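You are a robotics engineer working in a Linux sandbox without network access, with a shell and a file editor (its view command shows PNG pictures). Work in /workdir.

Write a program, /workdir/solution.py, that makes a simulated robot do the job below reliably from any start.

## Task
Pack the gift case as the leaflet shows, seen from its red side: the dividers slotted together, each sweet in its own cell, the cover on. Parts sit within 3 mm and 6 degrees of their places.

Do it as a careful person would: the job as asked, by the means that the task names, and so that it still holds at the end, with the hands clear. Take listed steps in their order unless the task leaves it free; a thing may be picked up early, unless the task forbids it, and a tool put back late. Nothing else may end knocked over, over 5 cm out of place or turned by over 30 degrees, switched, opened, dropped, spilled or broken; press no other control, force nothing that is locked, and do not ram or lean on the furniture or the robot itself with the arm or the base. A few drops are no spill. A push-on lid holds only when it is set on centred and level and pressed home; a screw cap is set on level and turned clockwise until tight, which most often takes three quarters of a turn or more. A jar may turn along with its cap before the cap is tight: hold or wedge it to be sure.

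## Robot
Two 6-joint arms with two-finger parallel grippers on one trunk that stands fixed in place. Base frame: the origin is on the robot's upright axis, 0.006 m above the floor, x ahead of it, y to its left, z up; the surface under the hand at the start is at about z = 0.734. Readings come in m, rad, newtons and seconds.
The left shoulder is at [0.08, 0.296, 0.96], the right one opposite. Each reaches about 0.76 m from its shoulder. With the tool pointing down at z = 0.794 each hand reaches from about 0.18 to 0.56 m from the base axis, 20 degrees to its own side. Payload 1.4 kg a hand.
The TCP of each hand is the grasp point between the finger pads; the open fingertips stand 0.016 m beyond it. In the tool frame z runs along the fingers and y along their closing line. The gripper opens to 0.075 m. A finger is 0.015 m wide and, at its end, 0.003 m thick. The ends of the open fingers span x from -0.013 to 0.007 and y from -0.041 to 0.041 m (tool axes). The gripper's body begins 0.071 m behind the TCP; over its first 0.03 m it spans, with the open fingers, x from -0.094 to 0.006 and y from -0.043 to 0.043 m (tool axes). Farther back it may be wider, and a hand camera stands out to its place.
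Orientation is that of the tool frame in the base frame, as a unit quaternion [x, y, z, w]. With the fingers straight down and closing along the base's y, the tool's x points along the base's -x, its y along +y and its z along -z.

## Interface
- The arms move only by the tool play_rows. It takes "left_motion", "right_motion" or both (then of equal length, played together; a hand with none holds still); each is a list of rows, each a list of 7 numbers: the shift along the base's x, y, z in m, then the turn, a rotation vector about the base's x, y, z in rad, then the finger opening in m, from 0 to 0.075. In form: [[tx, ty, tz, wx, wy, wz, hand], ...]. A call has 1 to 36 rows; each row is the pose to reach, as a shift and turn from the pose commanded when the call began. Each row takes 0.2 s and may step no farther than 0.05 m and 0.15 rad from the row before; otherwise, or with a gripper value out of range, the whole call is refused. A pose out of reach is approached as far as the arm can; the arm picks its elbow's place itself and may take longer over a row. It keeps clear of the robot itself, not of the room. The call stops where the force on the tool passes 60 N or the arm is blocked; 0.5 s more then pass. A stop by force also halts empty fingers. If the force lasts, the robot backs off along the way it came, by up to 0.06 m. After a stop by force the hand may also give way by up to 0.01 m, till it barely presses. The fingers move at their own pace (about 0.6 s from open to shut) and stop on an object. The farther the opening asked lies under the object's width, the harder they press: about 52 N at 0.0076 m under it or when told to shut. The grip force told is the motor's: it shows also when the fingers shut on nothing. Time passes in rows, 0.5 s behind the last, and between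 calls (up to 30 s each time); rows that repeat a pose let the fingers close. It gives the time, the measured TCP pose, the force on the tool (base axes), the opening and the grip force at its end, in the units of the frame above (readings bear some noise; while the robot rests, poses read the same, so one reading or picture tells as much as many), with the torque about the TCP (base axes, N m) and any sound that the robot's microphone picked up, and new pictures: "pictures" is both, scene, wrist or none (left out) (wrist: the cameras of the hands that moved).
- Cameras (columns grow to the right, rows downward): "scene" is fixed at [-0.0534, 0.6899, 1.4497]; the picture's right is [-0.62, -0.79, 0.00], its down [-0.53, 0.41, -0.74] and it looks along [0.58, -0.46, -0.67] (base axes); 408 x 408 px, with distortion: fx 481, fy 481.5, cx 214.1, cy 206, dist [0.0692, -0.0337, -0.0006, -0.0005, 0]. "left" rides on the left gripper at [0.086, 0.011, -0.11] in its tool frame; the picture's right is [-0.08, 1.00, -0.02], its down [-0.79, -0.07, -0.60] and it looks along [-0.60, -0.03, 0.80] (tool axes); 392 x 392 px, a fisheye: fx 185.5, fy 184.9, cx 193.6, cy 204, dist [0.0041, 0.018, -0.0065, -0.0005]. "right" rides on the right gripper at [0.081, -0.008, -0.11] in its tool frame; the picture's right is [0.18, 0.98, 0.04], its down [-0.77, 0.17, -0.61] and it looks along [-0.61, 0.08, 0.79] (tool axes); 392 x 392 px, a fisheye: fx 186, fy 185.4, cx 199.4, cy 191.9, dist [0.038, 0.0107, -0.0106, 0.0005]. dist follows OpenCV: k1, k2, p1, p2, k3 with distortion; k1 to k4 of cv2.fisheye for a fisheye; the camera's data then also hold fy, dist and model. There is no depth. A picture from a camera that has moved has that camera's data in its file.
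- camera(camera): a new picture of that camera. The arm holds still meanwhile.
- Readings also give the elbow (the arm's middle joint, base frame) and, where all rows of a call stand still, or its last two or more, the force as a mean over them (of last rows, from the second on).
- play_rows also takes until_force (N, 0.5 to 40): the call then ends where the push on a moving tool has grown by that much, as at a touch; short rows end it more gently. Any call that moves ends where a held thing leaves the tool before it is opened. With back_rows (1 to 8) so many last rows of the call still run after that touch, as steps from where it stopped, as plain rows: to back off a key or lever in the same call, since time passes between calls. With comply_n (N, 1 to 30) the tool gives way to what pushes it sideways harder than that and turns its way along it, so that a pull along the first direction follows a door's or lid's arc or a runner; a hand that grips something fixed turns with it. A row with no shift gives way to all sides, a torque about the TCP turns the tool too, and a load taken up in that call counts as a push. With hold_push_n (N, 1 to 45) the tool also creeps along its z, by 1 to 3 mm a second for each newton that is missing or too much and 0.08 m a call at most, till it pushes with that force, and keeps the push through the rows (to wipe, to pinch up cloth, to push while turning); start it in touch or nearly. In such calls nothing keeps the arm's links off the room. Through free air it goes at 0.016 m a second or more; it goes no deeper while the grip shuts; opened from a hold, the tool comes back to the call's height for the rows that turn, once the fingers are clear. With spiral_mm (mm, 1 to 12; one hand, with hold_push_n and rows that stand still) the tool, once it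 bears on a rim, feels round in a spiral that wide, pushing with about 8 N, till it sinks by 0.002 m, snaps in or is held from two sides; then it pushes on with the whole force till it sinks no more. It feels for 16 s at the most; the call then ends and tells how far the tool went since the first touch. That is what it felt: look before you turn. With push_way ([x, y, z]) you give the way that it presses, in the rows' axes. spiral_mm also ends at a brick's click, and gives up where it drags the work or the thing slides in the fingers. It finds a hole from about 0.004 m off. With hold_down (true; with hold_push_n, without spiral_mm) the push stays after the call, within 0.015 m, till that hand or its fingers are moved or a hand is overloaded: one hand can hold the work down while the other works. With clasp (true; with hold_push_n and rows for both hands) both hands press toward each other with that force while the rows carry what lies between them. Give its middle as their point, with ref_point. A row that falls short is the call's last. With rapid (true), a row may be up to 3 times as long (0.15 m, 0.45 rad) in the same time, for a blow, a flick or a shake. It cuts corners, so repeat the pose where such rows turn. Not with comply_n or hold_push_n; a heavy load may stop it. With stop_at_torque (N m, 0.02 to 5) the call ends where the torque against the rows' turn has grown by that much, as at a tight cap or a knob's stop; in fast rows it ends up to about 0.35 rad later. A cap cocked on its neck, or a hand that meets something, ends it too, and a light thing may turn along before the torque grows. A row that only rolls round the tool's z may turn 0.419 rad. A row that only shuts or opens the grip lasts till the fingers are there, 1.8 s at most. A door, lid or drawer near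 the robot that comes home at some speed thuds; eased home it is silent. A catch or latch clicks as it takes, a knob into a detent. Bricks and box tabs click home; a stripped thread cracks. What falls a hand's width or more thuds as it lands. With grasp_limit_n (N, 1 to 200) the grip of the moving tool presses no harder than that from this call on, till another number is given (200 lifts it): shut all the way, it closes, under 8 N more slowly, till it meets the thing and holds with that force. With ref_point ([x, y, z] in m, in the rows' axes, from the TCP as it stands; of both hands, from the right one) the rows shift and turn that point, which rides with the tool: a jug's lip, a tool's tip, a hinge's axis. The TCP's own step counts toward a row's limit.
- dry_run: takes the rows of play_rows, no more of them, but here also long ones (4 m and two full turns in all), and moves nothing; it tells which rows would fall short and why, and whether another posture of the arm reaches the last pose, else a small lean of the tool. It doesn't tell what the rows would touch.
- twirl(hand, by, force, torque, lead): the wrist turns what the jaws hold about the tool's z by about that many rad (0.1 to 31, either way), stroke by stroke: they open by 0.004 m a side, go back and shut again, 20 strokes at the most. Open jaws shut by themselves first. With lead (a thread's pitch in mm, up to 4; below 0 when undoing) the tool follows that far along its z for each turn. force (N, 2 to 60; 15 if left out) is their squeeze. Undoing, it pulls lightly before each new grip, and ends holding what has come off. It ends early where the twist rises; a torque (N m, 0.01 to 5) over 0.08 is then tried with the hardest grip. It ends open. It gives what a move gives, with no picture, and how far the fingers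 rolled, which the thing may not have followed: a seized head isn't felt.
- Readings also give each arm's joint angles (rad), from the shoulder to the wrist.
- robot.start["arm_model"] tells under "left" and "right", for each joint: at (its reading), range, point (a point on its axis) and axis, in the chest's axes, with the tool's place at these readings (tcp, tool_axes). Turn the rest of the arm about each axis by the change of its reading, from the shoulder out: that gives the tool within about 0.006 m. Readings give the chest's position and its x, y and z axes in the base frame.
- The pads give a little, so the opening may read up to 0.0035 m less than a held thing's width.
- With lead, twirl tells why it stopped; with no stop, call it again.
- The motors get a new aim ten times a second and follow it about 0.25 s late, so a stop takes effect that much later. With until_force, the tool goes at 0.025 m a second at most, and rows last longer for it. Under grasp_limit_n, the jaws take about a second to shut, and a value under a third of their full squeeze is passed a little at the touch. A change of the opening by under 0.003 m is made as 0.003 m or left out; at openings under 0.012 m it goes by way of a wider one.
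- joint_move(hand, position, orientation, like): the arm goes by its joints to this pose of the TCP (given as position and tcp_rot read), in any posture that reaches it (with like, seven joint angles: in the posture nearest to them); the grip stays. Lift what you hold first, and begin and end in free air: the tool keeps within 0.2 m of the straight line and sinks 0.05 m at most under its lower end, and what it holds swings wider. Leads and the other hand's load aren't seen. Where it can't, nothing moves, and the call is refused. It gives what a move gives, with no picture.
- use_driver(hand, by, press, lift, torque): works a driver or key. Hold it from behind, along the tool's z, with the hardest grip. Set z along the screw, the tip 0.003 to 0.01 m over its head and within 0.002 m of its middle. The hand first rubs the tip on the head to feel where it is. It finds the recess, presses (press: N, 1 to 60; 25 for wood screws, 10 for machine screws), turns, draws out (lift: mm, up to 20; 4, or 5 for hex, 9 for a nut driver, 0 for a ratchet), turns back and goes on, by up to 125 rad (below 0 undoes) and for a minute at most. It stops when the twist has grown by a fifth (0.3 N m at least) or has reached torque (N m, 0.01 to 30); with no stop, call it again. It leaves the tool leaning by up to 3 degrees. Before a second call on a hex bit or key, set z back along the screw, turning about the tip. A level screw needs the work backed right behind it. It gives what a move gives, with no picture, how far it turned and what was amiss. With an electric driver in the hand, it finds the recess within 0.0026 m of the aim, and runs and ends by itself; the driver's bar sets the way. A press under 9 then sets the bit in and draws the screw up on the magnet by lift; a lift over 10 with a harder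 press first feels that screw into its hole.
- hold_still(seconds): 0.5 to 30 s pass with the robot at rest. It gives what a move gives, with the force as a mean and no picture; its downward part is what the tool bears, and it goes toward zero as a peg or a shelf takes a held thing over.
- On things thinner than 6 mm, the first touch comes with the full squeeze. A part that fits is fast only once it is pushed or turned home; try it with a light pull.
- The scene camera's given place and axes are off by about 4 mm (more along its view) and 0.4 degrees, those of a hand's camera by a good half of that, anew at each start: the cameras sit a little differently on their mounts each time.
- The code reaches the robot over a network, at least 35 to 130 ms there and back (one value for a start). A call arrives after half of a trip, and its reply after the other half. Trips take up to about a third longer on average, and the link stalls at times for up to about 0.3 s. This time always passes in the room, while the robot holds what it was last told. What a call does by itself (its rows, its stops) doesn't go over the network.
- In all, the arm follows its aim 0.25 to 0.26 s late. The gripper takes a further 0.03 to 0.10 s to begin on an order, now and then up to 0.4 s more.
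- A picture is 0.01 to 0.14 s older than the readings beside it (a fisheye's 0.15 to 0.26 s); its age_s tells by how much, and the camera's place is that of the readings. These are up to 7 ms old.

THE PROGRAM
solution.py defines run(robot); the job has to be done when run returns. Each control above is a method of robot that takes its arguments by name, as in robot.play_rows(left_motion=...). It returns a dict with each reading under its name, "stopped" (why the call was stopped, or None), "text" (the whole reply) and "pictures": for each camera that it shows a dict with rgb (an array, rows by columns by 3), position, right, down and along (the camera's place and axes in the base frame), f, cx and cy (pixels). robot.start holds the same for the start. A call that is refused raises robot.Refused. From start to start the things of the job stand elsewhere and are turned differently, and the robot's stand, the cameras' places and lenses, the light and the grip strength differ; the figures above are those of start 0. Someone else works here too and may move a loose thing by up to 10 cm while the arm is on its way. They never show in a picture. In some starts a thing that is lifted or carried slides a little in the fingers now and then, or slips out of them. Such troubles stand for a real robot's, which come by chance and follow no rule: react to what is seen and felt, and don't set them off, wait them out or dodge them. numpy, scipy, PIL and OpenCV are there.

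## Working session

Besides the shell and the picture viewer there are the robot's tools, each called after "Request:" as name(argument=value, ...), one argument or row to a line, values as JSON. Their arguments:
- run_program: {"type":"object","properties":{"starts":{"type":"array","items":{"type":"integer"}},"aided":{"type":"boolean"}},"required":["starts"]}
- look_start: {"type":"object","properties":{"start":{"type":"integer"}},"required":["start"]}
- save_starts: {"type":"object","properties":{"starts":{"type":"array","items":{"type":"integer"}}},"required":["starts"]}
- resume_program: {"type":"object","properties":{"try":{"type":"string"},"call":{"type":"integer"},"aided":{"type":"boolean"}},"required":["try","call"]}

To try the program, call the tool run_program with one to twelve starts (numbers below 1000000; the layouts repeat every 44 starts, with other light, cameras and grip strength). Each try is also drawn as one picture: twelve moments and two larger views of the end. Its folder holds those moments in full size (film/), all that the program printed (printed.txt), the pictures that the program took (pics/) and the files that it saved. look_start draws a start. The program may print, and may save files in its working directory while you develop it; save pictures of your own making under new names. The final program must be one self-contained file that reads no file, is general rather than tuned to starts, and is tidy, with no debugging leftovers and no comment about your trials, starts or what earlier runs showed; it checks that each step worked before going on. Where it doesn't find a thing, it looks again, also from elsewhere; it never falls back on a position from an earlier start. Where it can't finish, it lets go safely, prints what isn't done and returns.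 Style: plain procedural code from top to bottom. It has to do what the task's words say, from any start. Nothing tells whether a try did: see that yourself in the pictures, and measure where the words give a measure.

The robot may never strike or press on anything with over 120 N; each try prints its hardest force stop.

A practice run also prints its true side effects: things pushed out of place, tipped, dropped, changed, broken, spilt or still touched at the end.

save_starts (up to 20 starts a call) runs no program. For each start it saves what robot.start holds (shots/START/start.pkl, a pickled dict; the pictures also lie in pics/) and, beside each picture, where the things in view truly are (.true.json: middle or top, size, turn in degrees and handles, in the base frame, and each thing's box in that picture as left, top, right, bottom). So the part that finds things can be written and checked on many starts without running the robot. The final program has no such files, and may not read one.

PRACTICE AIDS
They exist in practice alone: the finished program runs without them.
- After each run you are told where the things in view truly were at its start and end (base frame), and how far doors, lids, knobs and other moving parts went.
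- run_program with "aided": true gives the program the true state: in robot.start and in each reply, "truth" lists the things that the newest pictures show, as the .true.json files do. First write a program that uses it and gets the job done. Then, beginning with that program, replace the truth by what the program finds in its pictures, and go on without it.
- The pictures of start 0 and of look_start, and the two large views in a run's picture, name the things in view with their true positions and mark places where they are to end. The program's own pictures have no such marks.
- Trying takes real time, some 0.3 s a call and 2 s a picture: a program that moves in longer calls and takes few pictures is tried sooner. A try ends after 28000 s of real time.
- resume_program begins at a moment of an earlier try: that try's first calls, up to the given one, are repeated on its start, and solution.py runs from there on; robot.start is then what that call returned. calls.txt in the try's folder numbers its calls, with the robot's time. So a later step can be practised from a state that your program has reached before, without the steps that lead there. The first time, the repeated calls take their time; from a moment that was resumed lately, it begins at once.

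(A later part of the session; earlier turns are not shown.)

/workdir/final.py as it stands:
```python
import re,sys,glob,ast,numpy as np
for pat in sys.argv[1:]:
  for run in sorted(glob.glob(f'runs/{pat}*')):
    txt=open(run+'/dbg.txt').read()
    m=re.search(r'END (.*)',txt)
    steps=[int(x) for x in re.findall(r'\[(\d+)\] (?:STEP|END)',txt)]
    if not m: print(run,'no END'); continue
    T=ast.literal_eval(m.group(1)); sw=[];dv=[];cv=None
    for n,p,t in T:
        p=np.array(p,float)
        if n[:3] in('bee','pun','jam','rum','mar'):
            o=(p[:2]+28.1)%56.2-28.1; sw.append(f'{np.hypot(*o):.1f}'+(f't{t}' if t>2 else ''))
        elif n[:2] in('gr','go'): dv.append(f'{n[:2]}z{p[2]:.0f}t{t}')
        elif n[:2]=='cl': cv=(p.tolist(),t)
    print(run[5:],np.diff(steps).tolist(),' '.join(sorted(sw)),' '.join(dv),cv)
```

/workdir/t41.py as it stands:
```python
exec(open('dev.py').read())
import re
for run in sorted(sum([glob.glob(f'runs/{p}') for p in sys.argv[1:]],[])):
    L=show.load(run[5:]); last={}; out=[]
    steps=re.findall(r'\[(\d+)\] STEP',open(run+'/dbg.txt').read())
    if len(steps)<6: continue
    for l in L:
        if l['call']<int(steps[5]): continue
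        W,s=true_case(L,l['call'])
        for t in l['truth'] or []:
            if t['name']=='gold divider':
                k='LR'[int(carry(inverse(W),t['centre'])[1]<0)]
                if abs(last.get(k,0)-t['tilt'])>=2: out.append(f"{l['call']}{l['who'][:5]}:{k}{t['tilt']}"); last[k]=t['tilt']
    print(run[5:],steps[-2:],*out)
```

View /workdir/v/a.png

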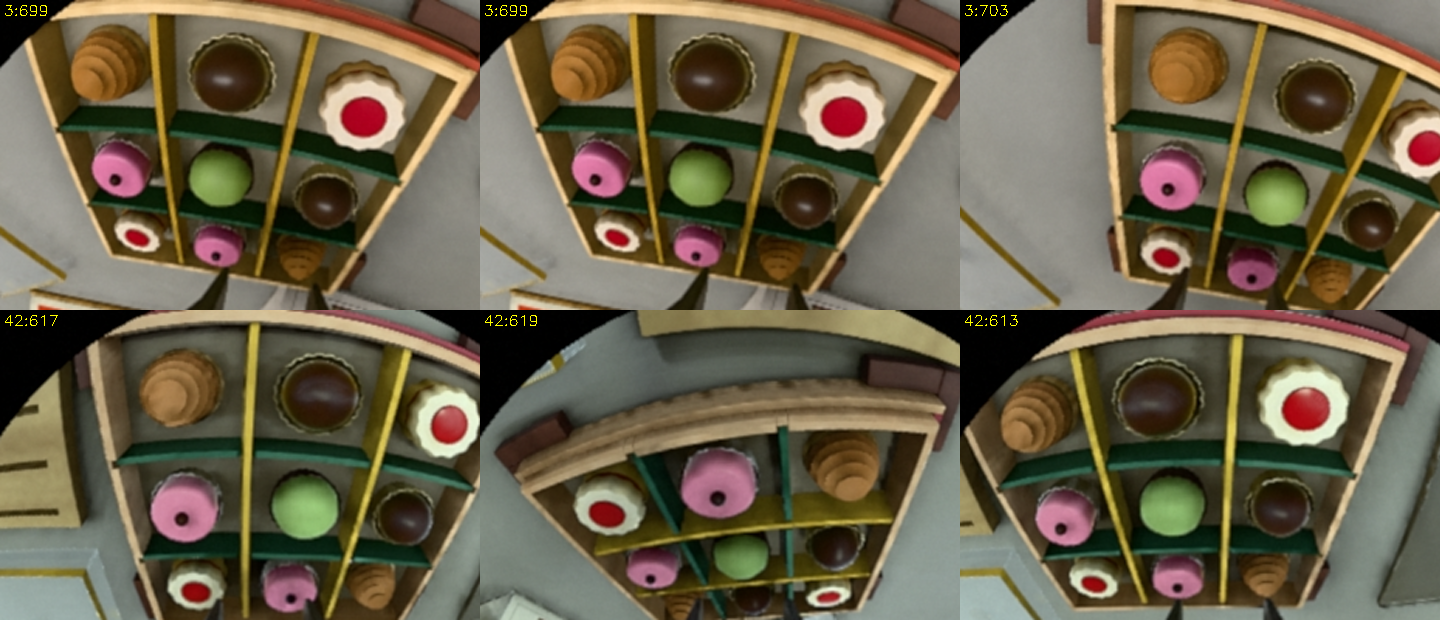

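Request:
run_program(
  starts=[6,16,17,19,29,31,32,33,35,38,39,41],
  aided=true,
)

```text
start 6: the program ran to its end; ended at 1130 s after 643 calls; force stops 0; side effects: none; picture: runs/055_start6/film.png
truly, at the start (base frame, m): green divider middle [0.263, -0.219, 0.762], turned -81.0 degrees; gold divider middle [0.324, -0.209, 0.762], turned -81.0 degrees; green divider middle [0.294, -0.214, 0.762], turned -81.0 degrees; gold divider middle [0.355, -0.204, 0.762], turned -81.0 degrees; beehive sweet middle [0.504, 0.379, 0.765], turned 99.0 degrees; punch cake middle [0.584, 0.202, 0.763], turned -60.0 degrees; jam biscuit middle [0.42, 0.376, 0.761], turned -63.0 degrees; rum ball middle [0.562, 0.303, 0.764], turned -138.0 degrees; marzipan dome middle [0.586, 0.344, 0.764], turned 135.0 degrees; punch cake middle [0.489, 0.242, 0.763], turned 23.0 degrees; jam biscuit middle [0.411, 0.228, 0.761], turned -80.0 degrees; rum ball middle [0.411, 0.287, 0.764], turned -53.0 degrees; beehive sweet middle [0.497, 0.318, 0.765], turned 149.0 degrees; clear cover middle [0.505, -0.29, 0.769], turned -78.0 degrees; divider rack middle [0.309, -0.212, 0.751], turned -81.0 degrees; gift case middle [0.494, -0.006, 0.759], turned -96.0 degrees
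truly, at the end (base frame, m): green divider middle [0.524, -0.01, 0.761], turned -96.0 degrees; gold divider middle [0.499, 0.022, 0.761], turned 173.0 degrees; green divider middle [0.467, -0.003, 0.761], turned -96.0 degrees; gold divider middle [0.493, -0.035, 0.761], turned 173.0 degrees; beehive sweet middle [0.432, -0.057, 0.766], turned 76.0 degrees; punch cake middle [0.554, -0.013, 0.764], turned -91.0 degrees; jam biscuit middle [0.444, 0.057, 0.762], turned -86.0 degrees; rum ball middle [0.439, -0.001, 0.765], turned -137.0 degrees; marzipan dome middle [0.495, -0.006, 0.765], turned 83.0 degrees; punch cake middle [0.489, -0.064, 0.764], turned -14.0 degrees; jam biscuit middle [0.547, -0.071, 0.762], turned -141.0 degrees; rum ball middle [0.503, 0.051, 0.765], turned -60.0 degrees; beehive sweet middle [0.559, 0.044, 0.766], turned 96.0 degrees; clear cover middle [0.496, -0.006, 0.789], turned -6.0 degrees; divider rack middle [0.309, -0.212, 0.751], turned -81.0 degrees; sweets tray middle [0.502, 0.297, 0.749], turned -93.0 degrees

start 16: the program ran to its end; ended at 1563 s after 948 calls; force stops 0; side effects: none; picture: runs/055_start16/film.png
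truly, at the start (base frame, m): green divider middle [0.301, -0.204, 0.75], turned -96.0 degrees; gold divider middle [0.361, -0.209, 0.75], turned -96.0 degrees; green divider middle [0.331, -0.206, 0.75], turned -96.0 degrees; gold divider middle [0.39, -0.212, 0.75], turned -96.0 degrees; beehive sweet middle [0.42, 0.403, 0.753], turned 17.0 degrees; punch cake middle [0.435, 0.283, 0.751], turned 60.0 degrees; jam biscuit middle [0.366, 0.408, 0.749], turned 9.0 degrees; rum ball middle [0.359, 0.264, 0.752], turned 25.0 degrees; marzipan dome middle [0.507, 0.242, 0.752], turned 111.0 degrees; punch cake middle [0.363, 0.346, 0.751], turned 147.0 degrees; jam biscuit middle [0.425, 0.342, 0.749], turned 96.0 degrees; rum ball middle [0.483, 0.376, 0.752], turned -142.0 degrees; beehive sweet middle [0.488, 0.32, 0.753], turned 28.0 degrees; clear cover middle [0.628, -0.275, 0.758], turned -79.0 degrees; divider rack middle [0.346, -0.208, 0.74], turned -96.0 degrees; sweets tray middle [0.431, 0.326, 0.738], turned -88.0 degrees
truly, at the end (base frame, m): green divider middle [0.544, 0.031, 0.749], turned -93.0 degrees; gold divider middle [0.517, 0.06, 0.749], turned -3.0 degrees; green divider middle [0.488, 0.034, 0.749], turned -93.0 degrees; gold divider middle [0.514, 0.004, 0.749], turned 177.0 degrees; beehive sweet middle [0.573, 0.083, 0.754], turned -34.0 degrees; punch cake middle [0.571, 0.03, 0.753], turned 31.0 degrees; jam biscuit middle [0.463, 0.09, 0.751], turned -6.0 degrees; rum ball middle [0.519, 0.089, 0.754], turned -13.0 degrees; marzipan dome middle [0.516, 0.032, 0.753], turned 73.0 degrees; punch cake middle [0.512, -0.023, 0.753], turned 102.0 degrees; jam biscuit middle [0.568, -0.026, 0.751], turned 58.0 degrees; rum ball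 middle [0.461, 0.035, 0.754], turned 166.0 degrees; beehive sweet middle [0.457, -0.019, 0.754], turned -16.0 degrees; clear cover middle [0.517, 0.032, 0.776], turned -3.0 degrees; sweets tray middle [0.431, 0.326, 0.738], turned -88.0 degrees; divider rack middle [0.346, -0.208, 0.74], turned -96.0 degrees

start 17: the program ran to its end; ended at 1403 s after 859 calls; force stops 0; side effects: none; picture: runs/055_start17/film.png
truly, at the start (base frame, m): green divider middle [0.245, -0.178, 0.746], turned -96.0 degrees; gold divider middle [0.301, -0.184, 0.746], turned -96.0 degrees; green divider middle [0.273, -0.181, 0.746], turned -96.0 degrees; gold divider middle [0.328, -0.187, 0.746], turned -96.0 degrees; beehive sweet middle [0.467, 0.269, 0.749], turned -122.0 degrees; punch cake middle [0.414, 0.18, 0.748], turned 109.0 degrees; jam biscuit middle [0.523, 0.172, 0.746], turned 149.0 degrees; rum ball middle [0.417, 0.312, 0.749], turned 74.0 degrees; marzipan dome middle [0.47, 0.139, 0.748], turned -60.0 degrees; punch cake middle [0.39, 0.258, 0.748], turned -7.0 degrees; jam biscuit middle [0.442, 0.232, 0.746], turned -57.0 degrees; rum ball middle [0.522, 0.244, 0.749], turned -165.0 degrees; beehive sweet middle [0.349, 0.194, 0.749], turned 66.0 degrees; clear cover middle [0.474, -0.371, 0.753], turned 155.0 degrees; divider rack middle [0.287, -0.182, 0.737], turned -96.0 degrees; sweets tray middle [0.457, 0.225, 0.735], turned -122.0 degrees
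truly, at the end (base frame, m): green divider middle [0.494, -0.056, 0.745], turned -93.0 degrees; gold divider middle [0.468, -0.028, 0.745], turned 177.0 degrees; green divider middle [0.442, -0.053, 0.745], turned -93.0 degrees; gold divider middle [0.466, -0.08, 0.745], turned 177.0 degrees; beehive sweet middle [0.413, -0.103, 0.75], turned 172.0 degrees; punch cake middle [0.521, -0.056, 0.748], turned 82.0 degrees; jam biscuit middle [0.518, -0.108, 0.747], turned 125.0 degrees; rum ball middle [0.471, -0.003, 0.749], turned 22.0 degrees; marzipan dome middle [0.468, -0.053, 0.749], turned -91.0 degrees; punch cake middle [0.466, -0.105, 0.748], turned -52.0 degrees; jam biscuit middle [0.419, 0.001, 0.747], turned -93.0 degrees; rum ball middle [0.417, -0.051, 0.749], turned 147.0 degrees; beehive sweet middle [0.521, -0.005, 0.75], turned 52.0 degrees; clear cover middle [0.467, -0.053, 0.771], turned 177.0 degrees; divider rack middle [0.287, -0.182, 0.737], turned -96.0 degrees; sweets tray middle [0.457, 0.225, 0.735], turned -122.0 degrees

start 19: the program ran to its end; ended at 1711 s after 918 calls; force stops 0; side effects: none; picture: runs/055_start19/film.png
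truly, at the start (base frame, m): green divider middle [0.343, -0.287, 0.766], turned -119.0 degrees; gold divider middle [0.398, -0.318, 0.766], turned -119.0 degrees; green divider middle [0.371, -0.302, 0.766], turned -119.0 degrees; gold divider middle [0.426, -0.333, 0.766], turned -119.0 degrees; beehive sweet middle [0.542, 0.154, 0.769], turned -74.0 degrees; punch cake middle [0.57, 0.261, 0.767], turned 129.0 degrees; jam biscuit middle [0.419, 0.327, 0.765], turned 53.0 degrees; rum ball middle [0.554, 0.307, 0.768], turned 139.0 degrees; marzipan dome middle [0.475, 0.25, 0.768], turned 39.0 degrees; punch cake middle [0.412, 0.259, 0.767], turned 23.0 degrees; jam biscuit middle [0.443, 0.162, 0.765], turned 113.0 degrees; rum ball middle [0.491, 0.338, 0.768], turned -111.0 degrees; beehive sweet middle [0.492, 0.151, 0.769], turned 38.0 degrees; clear cover middle [0.637, -0.335, 0.774], turned -118.0 degrees; divider rack middle [0.384, -0.31, 0.755], turned -119.0 degrees; gift case middle [0.516, -0.046, 0.763], turned -86.0 degrees
truly, at the end (base frame, m): green divider middle [0.547, -0.045, 0.765], turned 94.0 degrees; gold divider middle [0.516, -0.018, 0.765], turned -176.0 degrees; green divider middle [0.488, -0.049, 0.765], turned -86.0 degrees; gold divider middle [0.52, -0.077, 0.765], turned -176.0 degrees; beehive sweet middle [0.463, -0.111, 0.77], turned -96.0 degrees; punch cake middle [0.576, -0.043, 0.769], turned 123.0 degrees; jam biscuit middle [0.581, -0.103, 0.767], turned 7.0 degrees; rum ball middle [0.513, 0.012, 0.77], turned 94.0 degrees; marzipan dome middle [0.517, -0.048, 0.769], turned 10.0 degrees; punch cake middle [0.523, -0.107, 0.769], turned -14.0 degrees; jam biscuit middle [0.454, 0.008, 0.767], turned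 91.0 degrees; rum ball middle [0.459, -0.051, 0.77], turned -156.0 degrees; beehive sweet middle [0.572, 0.016, 0.77], turned 15.0 degrees; clear cover middle [0.518, -0.048, 0.794], turned -86.0 degrees; divider rack middle [0.384, -0.31, 0.755], turned -119.0 degrees; sweets tray middle [0.494, 0.244, 0.753], turned -91.0 degrees

start 29: the program ran to its end; ended at 1168 s after 696 calls; force stops 0; side effects: none; picture: runs/055_start29/film.png
truly, at the start (base frame, m): green divider middle [0.348, -0.176, 0.757], turned -75.0 degrees; gold divider middle [0.404, -0.161, 0.756], turned -75.0 degrees; green divider middle [0.376, -0.169, 0.757], turned -75.0 degrees; gold divider middle [0.432, -0.154, 0.756], turned -75.0 degrees; beehive sweet middle [0.359, 0.437, 0.759], turned -149.0 degrees; punch cake middle [0.432, 0.364, 0.758], turned 94.0 degrees; jam biscuit middle [0.32, 0.466, 0.756], turned -98.0 degrees; rum ball middle [0.434, 0.305, 0.759], turned -29.0 degrees; marzipan dome middle [0.351, 0.292, 0.759], turned 88.0 degrees; punch cake middle [0.472, 0.418, 0.758], turned 147.0 degrees; jam biscuit middle [0.292, 0.328, 0.756], turned 10.0 degrees; rum ball middle [0.294, 0.389, 0.759], turned -137.0 degrees; beehive sweet middle [0.383, 0.354, 0.759], turned 62.0 degrees; clear cover middle [0.594, -0.114, 0.764], turned -84.0 degrees; sweets tray middle [0.377, 0.376, 0.745], turned -97.0 degrees; divider rack middle [0.39, -0.165, 0.747], turned -75.0 degrees
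truly, at the end (base frame, m): green divider middle [0.504, 0.112, 0.756], turned -88.0 degrees; gold divider middle [0.475, 0.138, 0.755], turned 3.0 degrees; green divider middle [0.449, 0.109, 0.756], turned -88.0 degrees; gold divider middle [0.477, 0.084, 0.755], turned 3.0 degrees; beehive sweet middle [0.529, 0.166, 0.76], turned 143.0 degrees; punch cake middle [0.478, 0.057, 0.759], turned 30.0 degrees; jam biscuit middle [0.532, 0.059, 0.757], turned -98.0 degrees; rum ball middle [0.475, 0.165, 0.76], turned -67.0 degrees; marzipan dome middle [0.477, 0.11, 0.759], turned 51.0 degrees; punch cake middle [0.53, 0.112, 0.759], turned 94.0 degrees; jam biscuit middle [0.419, 0.163, 0.757], turned 2.0 degrees; rum ball middle [0.421, 0.108, 0.76], turned -152.0 degrees; beehive sweet middle [0.425, 0.054, 0.76], turned 9.0 degrees; clear cover middle [0.476, 0.111, 0.782], turned -88.0 degrees; sweets tray middle [0.377, 0.376, 0.745], turned -97.0 degrees; divider rack middle [0.389, -0.165, 0.747], turned -75.0 degrees
Stopped: the cover could not be found, reached or seated. Not done: cover.

start 31: the program ran to its end; ended at 1168 s after 627 calls; force stops 0; side effects: none; picture: runs/055_start31/film.png
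truly, at the start (base frame, m): green divider middle [0.391, -0.299, 0.757], turned -70.0 degrees; gold divider middle [0.449, -0.278, 0.757], turned -70.0 degrees; green divider middle [0.42, -0.289, 0.757], turned -70.0 degrees; gold divider middle [0.478, -0.267, 0.757], turned -70.0 degrees; beehive sweet middle [0.394, 0.301, 0.76], turned 51.0 degrees; punch cake middle [0.303, 0.271, 0.758], turned 116.0 degrees; jam biscuit middle [0.308, 0.344, 0.756], turned -72.0 degrees; rum ball middle [0.268, 0.204, 0.759], turned 142.0 degrees; marzipan dome middle [0.41, 0.139, 0.759], turned -91.0 degrees; punch cake middle [0.331, 0.161, 0.758], turned -175.0 degrees; jam biscuit middle [0.438, 0.199, 0.756], turned -43.0 degrees; rum ball middle [0.442, 0.259, 0.759], turned 120.0 degrees; beehive sweet middle [0.366, 0.248, 0.76], turned 112.0 degrees; clear cover middle [0.64, -0.245, 0.765], turned -76.0 degrees; sweets tray middle [0.359, 0.235, 0.744], turned -110.0 degrees; divider rack middle [0.434, -0.283, 0.746], turned -70.0 degrees
truly, at the end (base frame, m): green divider middle [0.513, -0.013, 0.756], turned 95.0 degrees; gold divider middle [0.482, 0.014, 0.756], turned -176.0 degrees; green divider middle [0.455, -0.017, 0.756], turned 95.0 degrees; gold divider middle [0.486, -0.044, 0.756], turned -176.0 degrees; beehive sweet middle [0.537, 0.047, 0.761], turned 12.0 degrees; punch cake middle [0.488, -0.073, 0.759], turned 146.0 degrees; jam biscuit middle [0.421, 0.037, 0.757], turned -72.0 degrees; rum ball middle [0.479, 0.043, 0.76], turned 96.0 degrees; marzipan dome middle [0.484, -0.016, 0.76], turned -98.0 degrees; punch cake middle [0.542, -0.01, 0.759], turned 163.0 degrees; jam biscuit middle [0.546, -0.069, 0.757], turned -96.0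 degrees; rum ball middle [0.427, -0.02, 0.76], turned 93.0 degrees; beehive sweet middle [0.431, -0.078, 0.761], turned 82.0 degrees; clear cover middle [0.483, -0.014, 0.784], turned -85.0 degrees; sweets tray middle [0.359, 0.235, 0.744], turned -110.0 degrees; divider rack middle [0.434, -0.283, 0.746], turned -70.0 degrees

start 32: the program ran to its end; ended at 1939 s after 1193 calls; force stops 0; side effects: none; picture: runs/055_start32/film.png
truly, at the start (base frame, m): green divider middle [0.407, -0.278, 0.749], turned -85.0 degrees; gold divider middle [0.465, -0.273, 0.748], turned -85.0 degrees; green divider middle [0.436, -0.275, 0.749], turned -85.0 degrees; gold divider middle [0.495, -0.27, 0.748], turned -85.0 degrees; beehive sweet middle [0.452, 0.364, 0.751], turned 108.0 degrees; punch cake middle [0.329, 0.248, 0.75], turned -30.0 degrees; jam biscuit middle [0.338, 0.369, 0.748], turned 75.0 degrees; rum ball middle [0.47, 0.292, 0.751], turned -91.0 degrees; marzipan dome middle [0.393, 0.244, 0.75], turned 96.0 degrees; punch cake middle [0.448, 0.229, 0.75], turned -141.0 degrees; jam biscuit middle [0.31, 0.331, 0.748], turned -162.0 degrees; rum ball middle [0.386, 0.37, 0.751], turned -86.0 degrees; beehive sweet middle [0.396, 0.302, 0.751], turned 168.0 degrees; clear cover middle [0.624, -0.224, 0.756], turned -86.0 degrees; sweets tray middle [0.386, 0.31, 0.737], turned -96.0 degrees; gift case middle [0.48, 0.013, 0.746], turned -88.0 degrees
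truly, at the end (base frame, m): green divider middle [0.507, 0.016, 0.748], turned -88.0 degrees; gold divider middle [0.478, 0.042, 0.748], turned -178.0 degrees; green divider middle [0.452, 0.014, 0.748], turned -88.0 degrees; gold divider middle [0.48, -0.013, 0.748], turned -178.0 degrees; beehive sweet middle [0.427, -0.043, 0.752], turned 56.0 degrees; punch cake middle [0.482, -0.039, 0.751], turned -24.0 degrees; jam biscuit middle [0.537, -0.039, 0.749], turned -22.0 degrees; rum ball middle [0.478, 0.069, 0.752], turned -128.0 degrees; marzipan dome middle [0.48, 0.015, 0.751], turned 65.0 degrees; punch cake middle [0.534, 0.017, 0.751], turned -163.0 degrees; jam biscuit middle [0.422, 0.066, 0.749], turned -169.0 degrees; rum ball middle [0.426, 0.012, 0.752], turned -138.0 degrees; beehive sweet middle [0.532, 0.072, 0.752], turned 131.0 degrees; clear cover middle [0.479, 0.015, 0.774], turned -88.0 degrees; sweets tray middle [0.386, 0.31, 0.737], turned -96.0 degrees; divider rack middle [0.45, -0.274, 0.739], turned -85.0 degrees

start 33: the program ran to its end; ended at 1442 s after 890 calls; force stops 0; side effects: none; picture: runs/055_start33/film.png
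truly, at the start (base frame, m): green divider middle [0.426, -0.168, 0.749], turned -66.0 degrees; gold divider middle [0.483, -0.143, 0.749], turned -66.0 degrees; green divider middle [0.454, -0.155, 0.749], turned -66.0 degrees; gold divider middle [0.511, -0.13, 0.749], turned -66.0 degrees; beehive sweet middle [0.456, 0.45, 0.752], turned -176.0 degrees; punch cake middle [0.584, 0.311, 0.75], turned 46.0 degrees; jam biscuit middle [0.586, 0.39, 0.748], turned 175.0 degrees; rum ball middle [0.513, 0.46, 0.751], turned -159.0 degrees; marzipan dome middle [0.536, 0.327, 0.751], turned -177.0 degrees; punch cake middle [0.447, 0.397, 0.75], turned -107.0 degrees; jam biscuit middle [0.563, 0.467, 0.748], turned -51.0 degrees; rum ball middle [0.481, 0.307, 0.751], turned 136.0 degrees; beehive sweet middle [0.538, 0.38, 0.752], turned 115.0 degrees; clear cover middle [0.71, -0.175, 0.757], turned -178.0 degrees; divider rack middle [0.468, -0.149, 0.739], turned -66.0 degrees; gift case middle [0.545, 0.11, 0.747], turned -87.0 degrees
truly, at the end (base frame, m): green divider middle [0.575, 0.111, 0.748], turned -87.0 degrees; gold divider middle [0.544, 0.138, 0.748], turned 3.0 degrees; green divider middle [0.517, 0.108, 0.748], turned -87.0 degrees; gold divider middle [0.547, 0.08, 0.748], turned 3.0 degrees; beehive sweet middle [0.491, 0.049, 0.753], turned 161.0 degrees; punch cake middle [0.605, 0.112, 0.752], turned 16.0 degrees; jam biscuit middle [0.607, 0.054, 0.75], turned 137.0 degrees; rum ball middle [0.489, 0.107, 0.753], turned -174.0 degrees; marzipan dome middle [0.546, 0.109, 0.752], turned -178.0 degrees; punch cake middle [0.55, 0.051, 0.752], turned -167.0 degrees; jam biscuit middle [0.486, 0.164, 0.75], turned -66.0 degrees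; rum ball middle [0.543, 0.167, 0.753], turned 136.0 degrees; beehive sweet middle [0.602, 0.17, 0.753], turned 107.0 degrees; clear cover middle [0.547, 0.108, 0.777], turned -177.0 degrees; sweets tray middle [0.521, 0.392, 0.736], turned -83.0 degrees

start 35: the program ran to its end; ended at 1147 s after 701 calls; force stops 0; side effects: none; picture: runs/055_start35/film.png
truly, at the start (base frame, m): green divider middle [0.394, -0.096, 0.764], turned -83.0 degrees; gold divider middle [0.449, -0.089, 0.764], turned -83.0 degrees; green divider middle [0.421, -0.092, 0.764], turned -83.0 degrees; gold divider middle [0.477, -0.085, 0.764], turned -83.0 degrees; beehive sweet middle [0.445, 0.331, 0.767], turned -150.0 degrees; punch cake middle [0.345, 0.472, 0.765], turned -115.0 degrees; jam biscuit middle [0.409, 0.383, 0.763], turned -106.0 degrees; rum ball middle [0.303, 0.428, 0.766], turned -68.0 degrees; marzipan dome middle [0.292, 0.353, 0.766], turned 172.0 degrees; punch cake middle [0.414, 0.438, 0.765], turned 73.0 degrees; jam biscuit middle [0.283, 0.281, 0.763], turned -106.0 degrees; rum ball middle [0.349, 0.395, 0.766], turned 46.0 degrees; beehive sweet middle [0.354, 0.3, 0.767], turned -29.0 degrees; clear cover middle [0.619, -0.083, 0.771], turned -180.0 degrees; sweets tray middle [0.36, 0.383, 0.753], turned -84.0 degrees; gift case middle [0.501, 0.147, 0.762], turned -84.0 degrees
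truly, at the end (base frame, m): green divider middle [0.527, 0.15, 0.763], turned -84.0 degrees; gold divider middle [0.498, 0.174, 0.763], turned 6.0 degrees; green divider middle [0.475, 0.145, 0.763], turned -84.0 degrees; gold divider middle [0.503, 0.122, 0.763], turned 6.0 degrees; beehive sweet middle [0.454, 0.09, 0.768], turned 164.0 degrees; punch cake middle [0.553, 0.153, 0.766], turned 178.0 degrees; jam biscuit middle [0.559, 0.1, 0.764], turned -113.0 degrees; rum ball middle [0.448, 0.142, 0.767], turned -150.0 degrees; marzipan dome middle [0.5, 0.146, 0.767], turned 74.0 degrees; punch cake middle [0.506, 0.095, 0.766], turned 13.0 degrees; jam biscuit middle [0.445, 0.194, 0.764], turned -76.0 degrees; rum ball middle [0.495, 0.199, 0.767], turned -6.0 degrees; beehive sweet middle [0.548, 0.205, 0.768], turned -66.0 degrees; clear cover middle [0.509, 0.147, 0.792], turned -174.0 degrees; sweets tray middle [0.36, 0.383, 0.753], turned -84.0 degrees
Stopped: row 2 steps farther than a row can; nothing moved. Not done: cover.

start 38: the program ran to its end; ended at 1316 s after 812 calls; force stops 0; side effects: none; picture: runs/055_start38/film.png
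truly, at the start (base frame, m): green divider middle [0.385, -0.24, 0.748], turned -98.0 degrees; gold divider middle [0.448, -0.249, 0.748], turned -98.0 degrees; green divider middle [0.417, -0.244, 0.748], turned -98.0 degrees; gold divider middle [0.48, -0.253, 0.748], turned -98.0 degrees; beehive sweet middle [0.45, 0.323, 0.75], turned -116.0 degrees; punch cake middle [0.522, 0.316, 0.749], turned -114.0 degrees; jam biscuit middle [0.37, 0.297, 0.747], turned 165.0 degrees; rum ball middle [0.501, 0.255, 0.75], turned 71.0 degrees; marzipan dome middle [0.449, 0.175, 0.749], turned -178.0 degrees; punch cake middle [0.394, 0.231, 0.749], turned -84.0 degrees; jam biscuit middle [0.392, 0.179, 0.747], turned -90.0 degrees; rum ball middle [0.509, 0.199, 0.75], turned 49.0 degrees; beehive sweet middle [0.455, 0.231, 0.75], turned -141.0 degrees; clear cover middle [0.659, -0.273, 0.756], turned -169.0 degrees; sweets tray middle [0.451, 0.248, 0.735], turned -86.0 degrees; divider rack middle [0.432, -0.247, 0.737], turned -98.0 degrees
truly, at the end (base frame, m): green divider middle [0.541, -0.003, 0.747], turned 93.0 degrees; gold divider middle [0.51, 0.026, 0.747], turned -177.0 degrees; green divider middle [0.482, -0.005, 0.747], turned -87.0 degrees; gold divider middle [0.513, -0.033, 0.747], turned -178.0 degrees; beehive sweet middle [0.456, -0.065, 0.752], turned -161.0 degrees; punch cake middle [0.516, -0.062, 0.751], turned -150.0 degrees; jam biscuit middle [0.45, 0.052, 0.748], turned 165.0 degrees; rum ball middle [0.51, 0.055, 0.752], turned 78.0 degrees; marzipan dome middle [0.513, -0.004, 0.751], turned 153.0 degrees; punch cake middle [0.572, 0.0, 0.751], turned -135.0 degrees; jam biscuit middle [0.575, -0.06, 0.748], turned -143.0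 degrees; rum ball middle [0.452, -0.007, 0.752], turned 56.0 degrees; beehive sweet middle [0.57, 0.058, 0.752], turned -163.0 degrees; clear cover middle [0.513, -0.003, 0.776], turned -177.0 degrees; divider rack middle [0.432, -0.246, 0.737], turned -98.0 degrees; sweets tray middle [0.451, 0.248, 0.735], turned -86.0 degrees

start 39: the program ran to its end; ended at 1715 s after 1032 calls; force stops 0; side effects: none; picture: runs/055_start39/film.png
truly, at the start (base frame, m): green divider middle [0.463, -0.28, 0.762], turned -99.0 degrees; gold divider middle [0.52, -0.289, 0.762], turned -99.0 degrees; green divider middle [0.491, -0.285, 0.762], turned -99.0 degrees; gold divider middle [0.549, -0.294, 0.762], turned -99.0 degrees; beehive sweet middle [0.518, 0.259, 0.766], turned 172.0 degrees; punch cake middle [0.467, 0.272, 0.764], turned 155.0 degrees; jam biscuit middle [0.598, 0.26, 0.762], turned -145.0 degrees; rum ball middle [0.58, 0.191, 0.765], turned 2.0 degrees; marzipan dome middle [0.475, 0.13, 0.765], turned 32.0 degrees; punch cake middle [0.449, 0.219, 0.764], turned -13.0 degrees; jam biscuit middle [0.535, 0.154, 0.762], turned 80.0 degrees; rum ball middle [0.58, 0.14, 0.765], turned -152.0 degrees; beehive sweet middle [0.51, 0.204, 0.766], turned 54.0 degrees; clear cover middle [0.703, -0.352, 0.77], turned 18.0 degrees; divider rack middle [0.506, -0.287, 0.753], turned -99.0 degrees
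truly, at the end (base frame, m): green divider middle [0.578, -0.041, 0.761], turned 90.0 degrees; gold divider middle [0.55, -0.013, 0.761], turned -179.0 degrees; green divider middle [0.523, -0.041, 0.761], turned 91.0 degrees; gold divider middle [0.551, -0.068, 0.761], turned -179.0 degrees; beehive sweet middle [0.497, -0.095, 0.766], turned 133.0 degrees; punch cake middle [0.551, -0.094, 0.765], turned 122.0 degrees; jam biscuit middle [0.495, 0.014, 0.763], turned 170.0 degrees; rum ball middle [0.551, 0.015, 0.766], turned -27.0 degrees; marzipan dome middle [0.549, -0.042, 0.765], turned 16.0 degrees; punch cake middle [0.605, -0.038, 0.765], turned -67.0 degrees; jam biscuit middle [0.604, -0.093, 0.763], turned 36.0 degrees; rum ball middle [0.497, -0.041, 0.766], turned 178.0 degrees; beehive sweet middle [0.603, 0.014, 0.766], turned 32.0 degrees; clear cover middle [0.55, -0.04, 0.788], turned 91.0 degrees; divider rack middle [0.502, -0.287, 0.753], turned -100.0 degrees; sweets tray middle [0.527, 0.201, 0.751], turned -89.0 degrees

start 41: the program ran to its end; ended at 1630 s after 982 calls; force stops 0; side effects: none; picture: runs/055_start41/film.png
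truly, at the start (base frame, m): green divider middle [0.447, -0.228, 0.749], turned -94.0 degrees; gold divider middle [0.504, -0.231, 0.749], turned -94.0 degrees; green divider middle [0.476, -0.23, 0.749], turned -94.0 degrees; gold divider middle [0.533, -0.233, 0.749], turned -94.0 degrees; beehive sweet middle [0.433, 0.346, 0.752], turned 58.0 degrees; punch cake middle [0.448, 0.228, 0.75], turned 116.0 degrees; jam biscuit middle [0.391, 0.377, 0.748], turned 164.0 degrees; rum ball middle [0.468, 0.271, 0.751], turned -155.0 degrees; marzipan dome middle [0.385, 0.241, 0.751], turned 122.0 degrees; punch cake middle [0.364, 0.324, 0.75], turned 155.0 degrees; jam biscuit middle [0.327, 0.235, 0.748], turned 107.0 degrees; rum ball middle [0.484, 0.315, 0.751], turned 36.0 degrees; beehive sweet middle [0.413, 0.298, 0.752], turned -91.0 degrees; clear cover middle [0.672, -0.284, 0.756], turned -82.0 degrees; sweets tray middle [0.42, 0.291, 0.737], turned -108.0 degrees; divider rack middle [0.49, -0.23, 0.739], turned -94.0 degrees
truly, at the end (base frame, m): green divider middle [0.537, 0.02, 0.748], turned -87.0 degrees; gold divider middle [0.509, 0.046, 0.748], turned -178.0 degrees; green divider middle [0.483, 0.018, 0.748], turned -87.0 degrees; gold divider middle [0.512, -0.008, 0.748], turned -178.0 degrees; punch cake middle [0.564, 0.023, 0.751], turned 70.0 degrees; jam biscuit middle [0.391, 0.377, 0.748], turned 164.0 degrees; rum ball middle [0.468, 0.271, 0.751], turned -155.0 degrees; punch cake middle [0.517, -0.039, 0.751], turned 109.0 degrees; jam biscuit middle [0.566, -0.031, 0.749], turned 81.0 degrees; rum ball middle [0.484, 0.315, 0.751], turned 36.0 degrees; beehive sweet middle [0.562, 0.074, 0.753], turned -137.0 degrees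; clear cover middle [0.672, -0.284, 0.756], turned -82.0 degrees; sweets tray middle [0.42, 0.291, 0.737], turned -108.0 degrees; divider rack middle [0.49, -0.231, 0.739], turned -94.0 degrees
Stopped: a sweet could not be found, reached or set in its cell. Not done: middle row of sweets, front row of sweets, last check of the packing, cover.
```

```bash
cd /workdir && python3 final.py 055 && python3 t41.py '055*' | tail -40; wc -l src/*.py
```

```text
055_start16 [31, 34, 32, 43, 35, 270, 213, 141, 111, 38] 0.0 0.5 0.6 0.7 1.1 1.2 1.5 1.7 2.2 grz15t0 grz15t0 goz15t0 goz15t0 ([1.0, 0.1, 42.5], 0)
055_start17 [31, 50, 32, 40, 37, 247, 120, 223, 45, 34] 0.4 0.4 1.1 1.2 1.2 1.3 1.3 1.5 2.1 goz15t5 goz15t0 grz15t0 grz15t0 ([-1.1, 1.0, 43.0], 0)
055_start19 [30, 86, 39, 29, 31, 370, 123, 130, 45, 35] 0.4 0.4 0.6 0.6 0.8 0.9 1.3 1.3 1.8 goz15t0 goz15t0 grz15t0 grz15t0 ([0.9, -1.0, 42.5], 0)
055_start29 [30, 36, 34, 30, 31, 107, 141, 110, 50, 127] 0.1 0.9 0.9 0.9 1.0 1.1 1.4 2.2 2.4 grz16t0 grz16t0 goz15t0 goz15t0 ([-1.0, 0.0, 42.6], 0)
055_start31 [31, 36, 33, 33, 32, 147, 119, 113, 49, 34] 0.2 0.2 0.2 0.7 0.8 0.9 1.0 1.0 1.4 goz16t0 goz16t0 grz16t0 grz16t0 ([-0.9, 1.0, 42.6], 0)
055_start32 [31, 32, 32, 34, 31, 375, 178, 238, 207, 35] 0.4 0.6 0.6 0.7 1.0 1.3 1.7 1.7 1.7 goz15t0 goz15t4 grz15t0 grz15t0 ([-1.0, 1.1, 42.1], 0)
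055_start33 [30, 37, 34, 65, 32, 249, 159, 142, 44, 98] 0.0 0.0 0.1 0.9 1.0 1.0 1.0 1.0 1.4 grz14t0 grz14t0 goz14t0 goz14t0 ([0.9, -1.0, 42.6], 0)
055_start35 [31, 37, 34, 32, 30, 160, 112, 132, 46, 87] 0.5 0.5 0.6 0.7 1.1 1.3 1.8 1.8 2.6 grz15t0 grz15t0 goz15t4 goz15t4 ([9.6, -1.0, 46.3], 3)
055_start38 [31, 40, 33, 33, 30, 196, 247, 123, 49, 30] 0.3 0.7 0.8 0.9 1.0 1.1 1.2 1.4 1.8 grz15t0 grz15t0 goz15t0 goz15t0 ([1.0, 0.9, 42.7], 0)
055_start39 [29, 41, 79, 58, 68, 266, 215, 161, 75, 40] 1.1 1.5 1.5 1.7 1.8 2.0 2.1 2.3 2.8 goz14t2 goz14t0 grz14t0 grz14t0 ([-1.0, 1.1, 42.4], 0)
055_start41 [31, 131, 36, 36, 45, 379, 324] 0.4 1.6 2.1 6.8 grz15t0 grz15t0 goz15t0 goz15t0 None
055_start6 [31, 31, 34, 32, 35, 178, 112, 107, 49, 34] 0.1 0.9 0.9 1.0 1.1 1.1 1.3 1.8 2.2 goz16t0 goz16t0 grz16t0 grz16t0 ([0.9, 1.1, 43.1], 0)
055_start16 ['799', '910'] 606watch:L2 870look_:L0 870look_:R3 945look_:R0
055_start17 ['780', '825'] 423watch:L6
055_start19 ['838', '883']
055_start29 ['519', '569']
055_start31 ['544', '593']
055_start32 ['951', '1158'] 375look_:L3 1190look_:L0 1190look_:R4
055_start33 ['748', '792']
055_start35 ['568', '614'] 299look_:L2 467look_:L0
055_start38 ['733', '782']
055_start39 ['917', '992'] 703look_:R4 740look_:L3 740look_:R0 949look_:L0 963watch:L3
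055_start41 ['279', '658'] 581look_:L2 585look_:L0
055_start6 ['560', '609']
    6 src/00_head.py
  171 src/10_geometry.py
  143 src/20_models.py
  184 src/30_edges.py
  125 src/40_estimate.py
  215 src/50_motion.py
  126 src/60_search.py
  159 src/65_survey.py
  320 src/70_dividers.py
  236 src/80_sweets.py
  133 src/85_cover.py
   43 src/90_run.py
 1861 total
```

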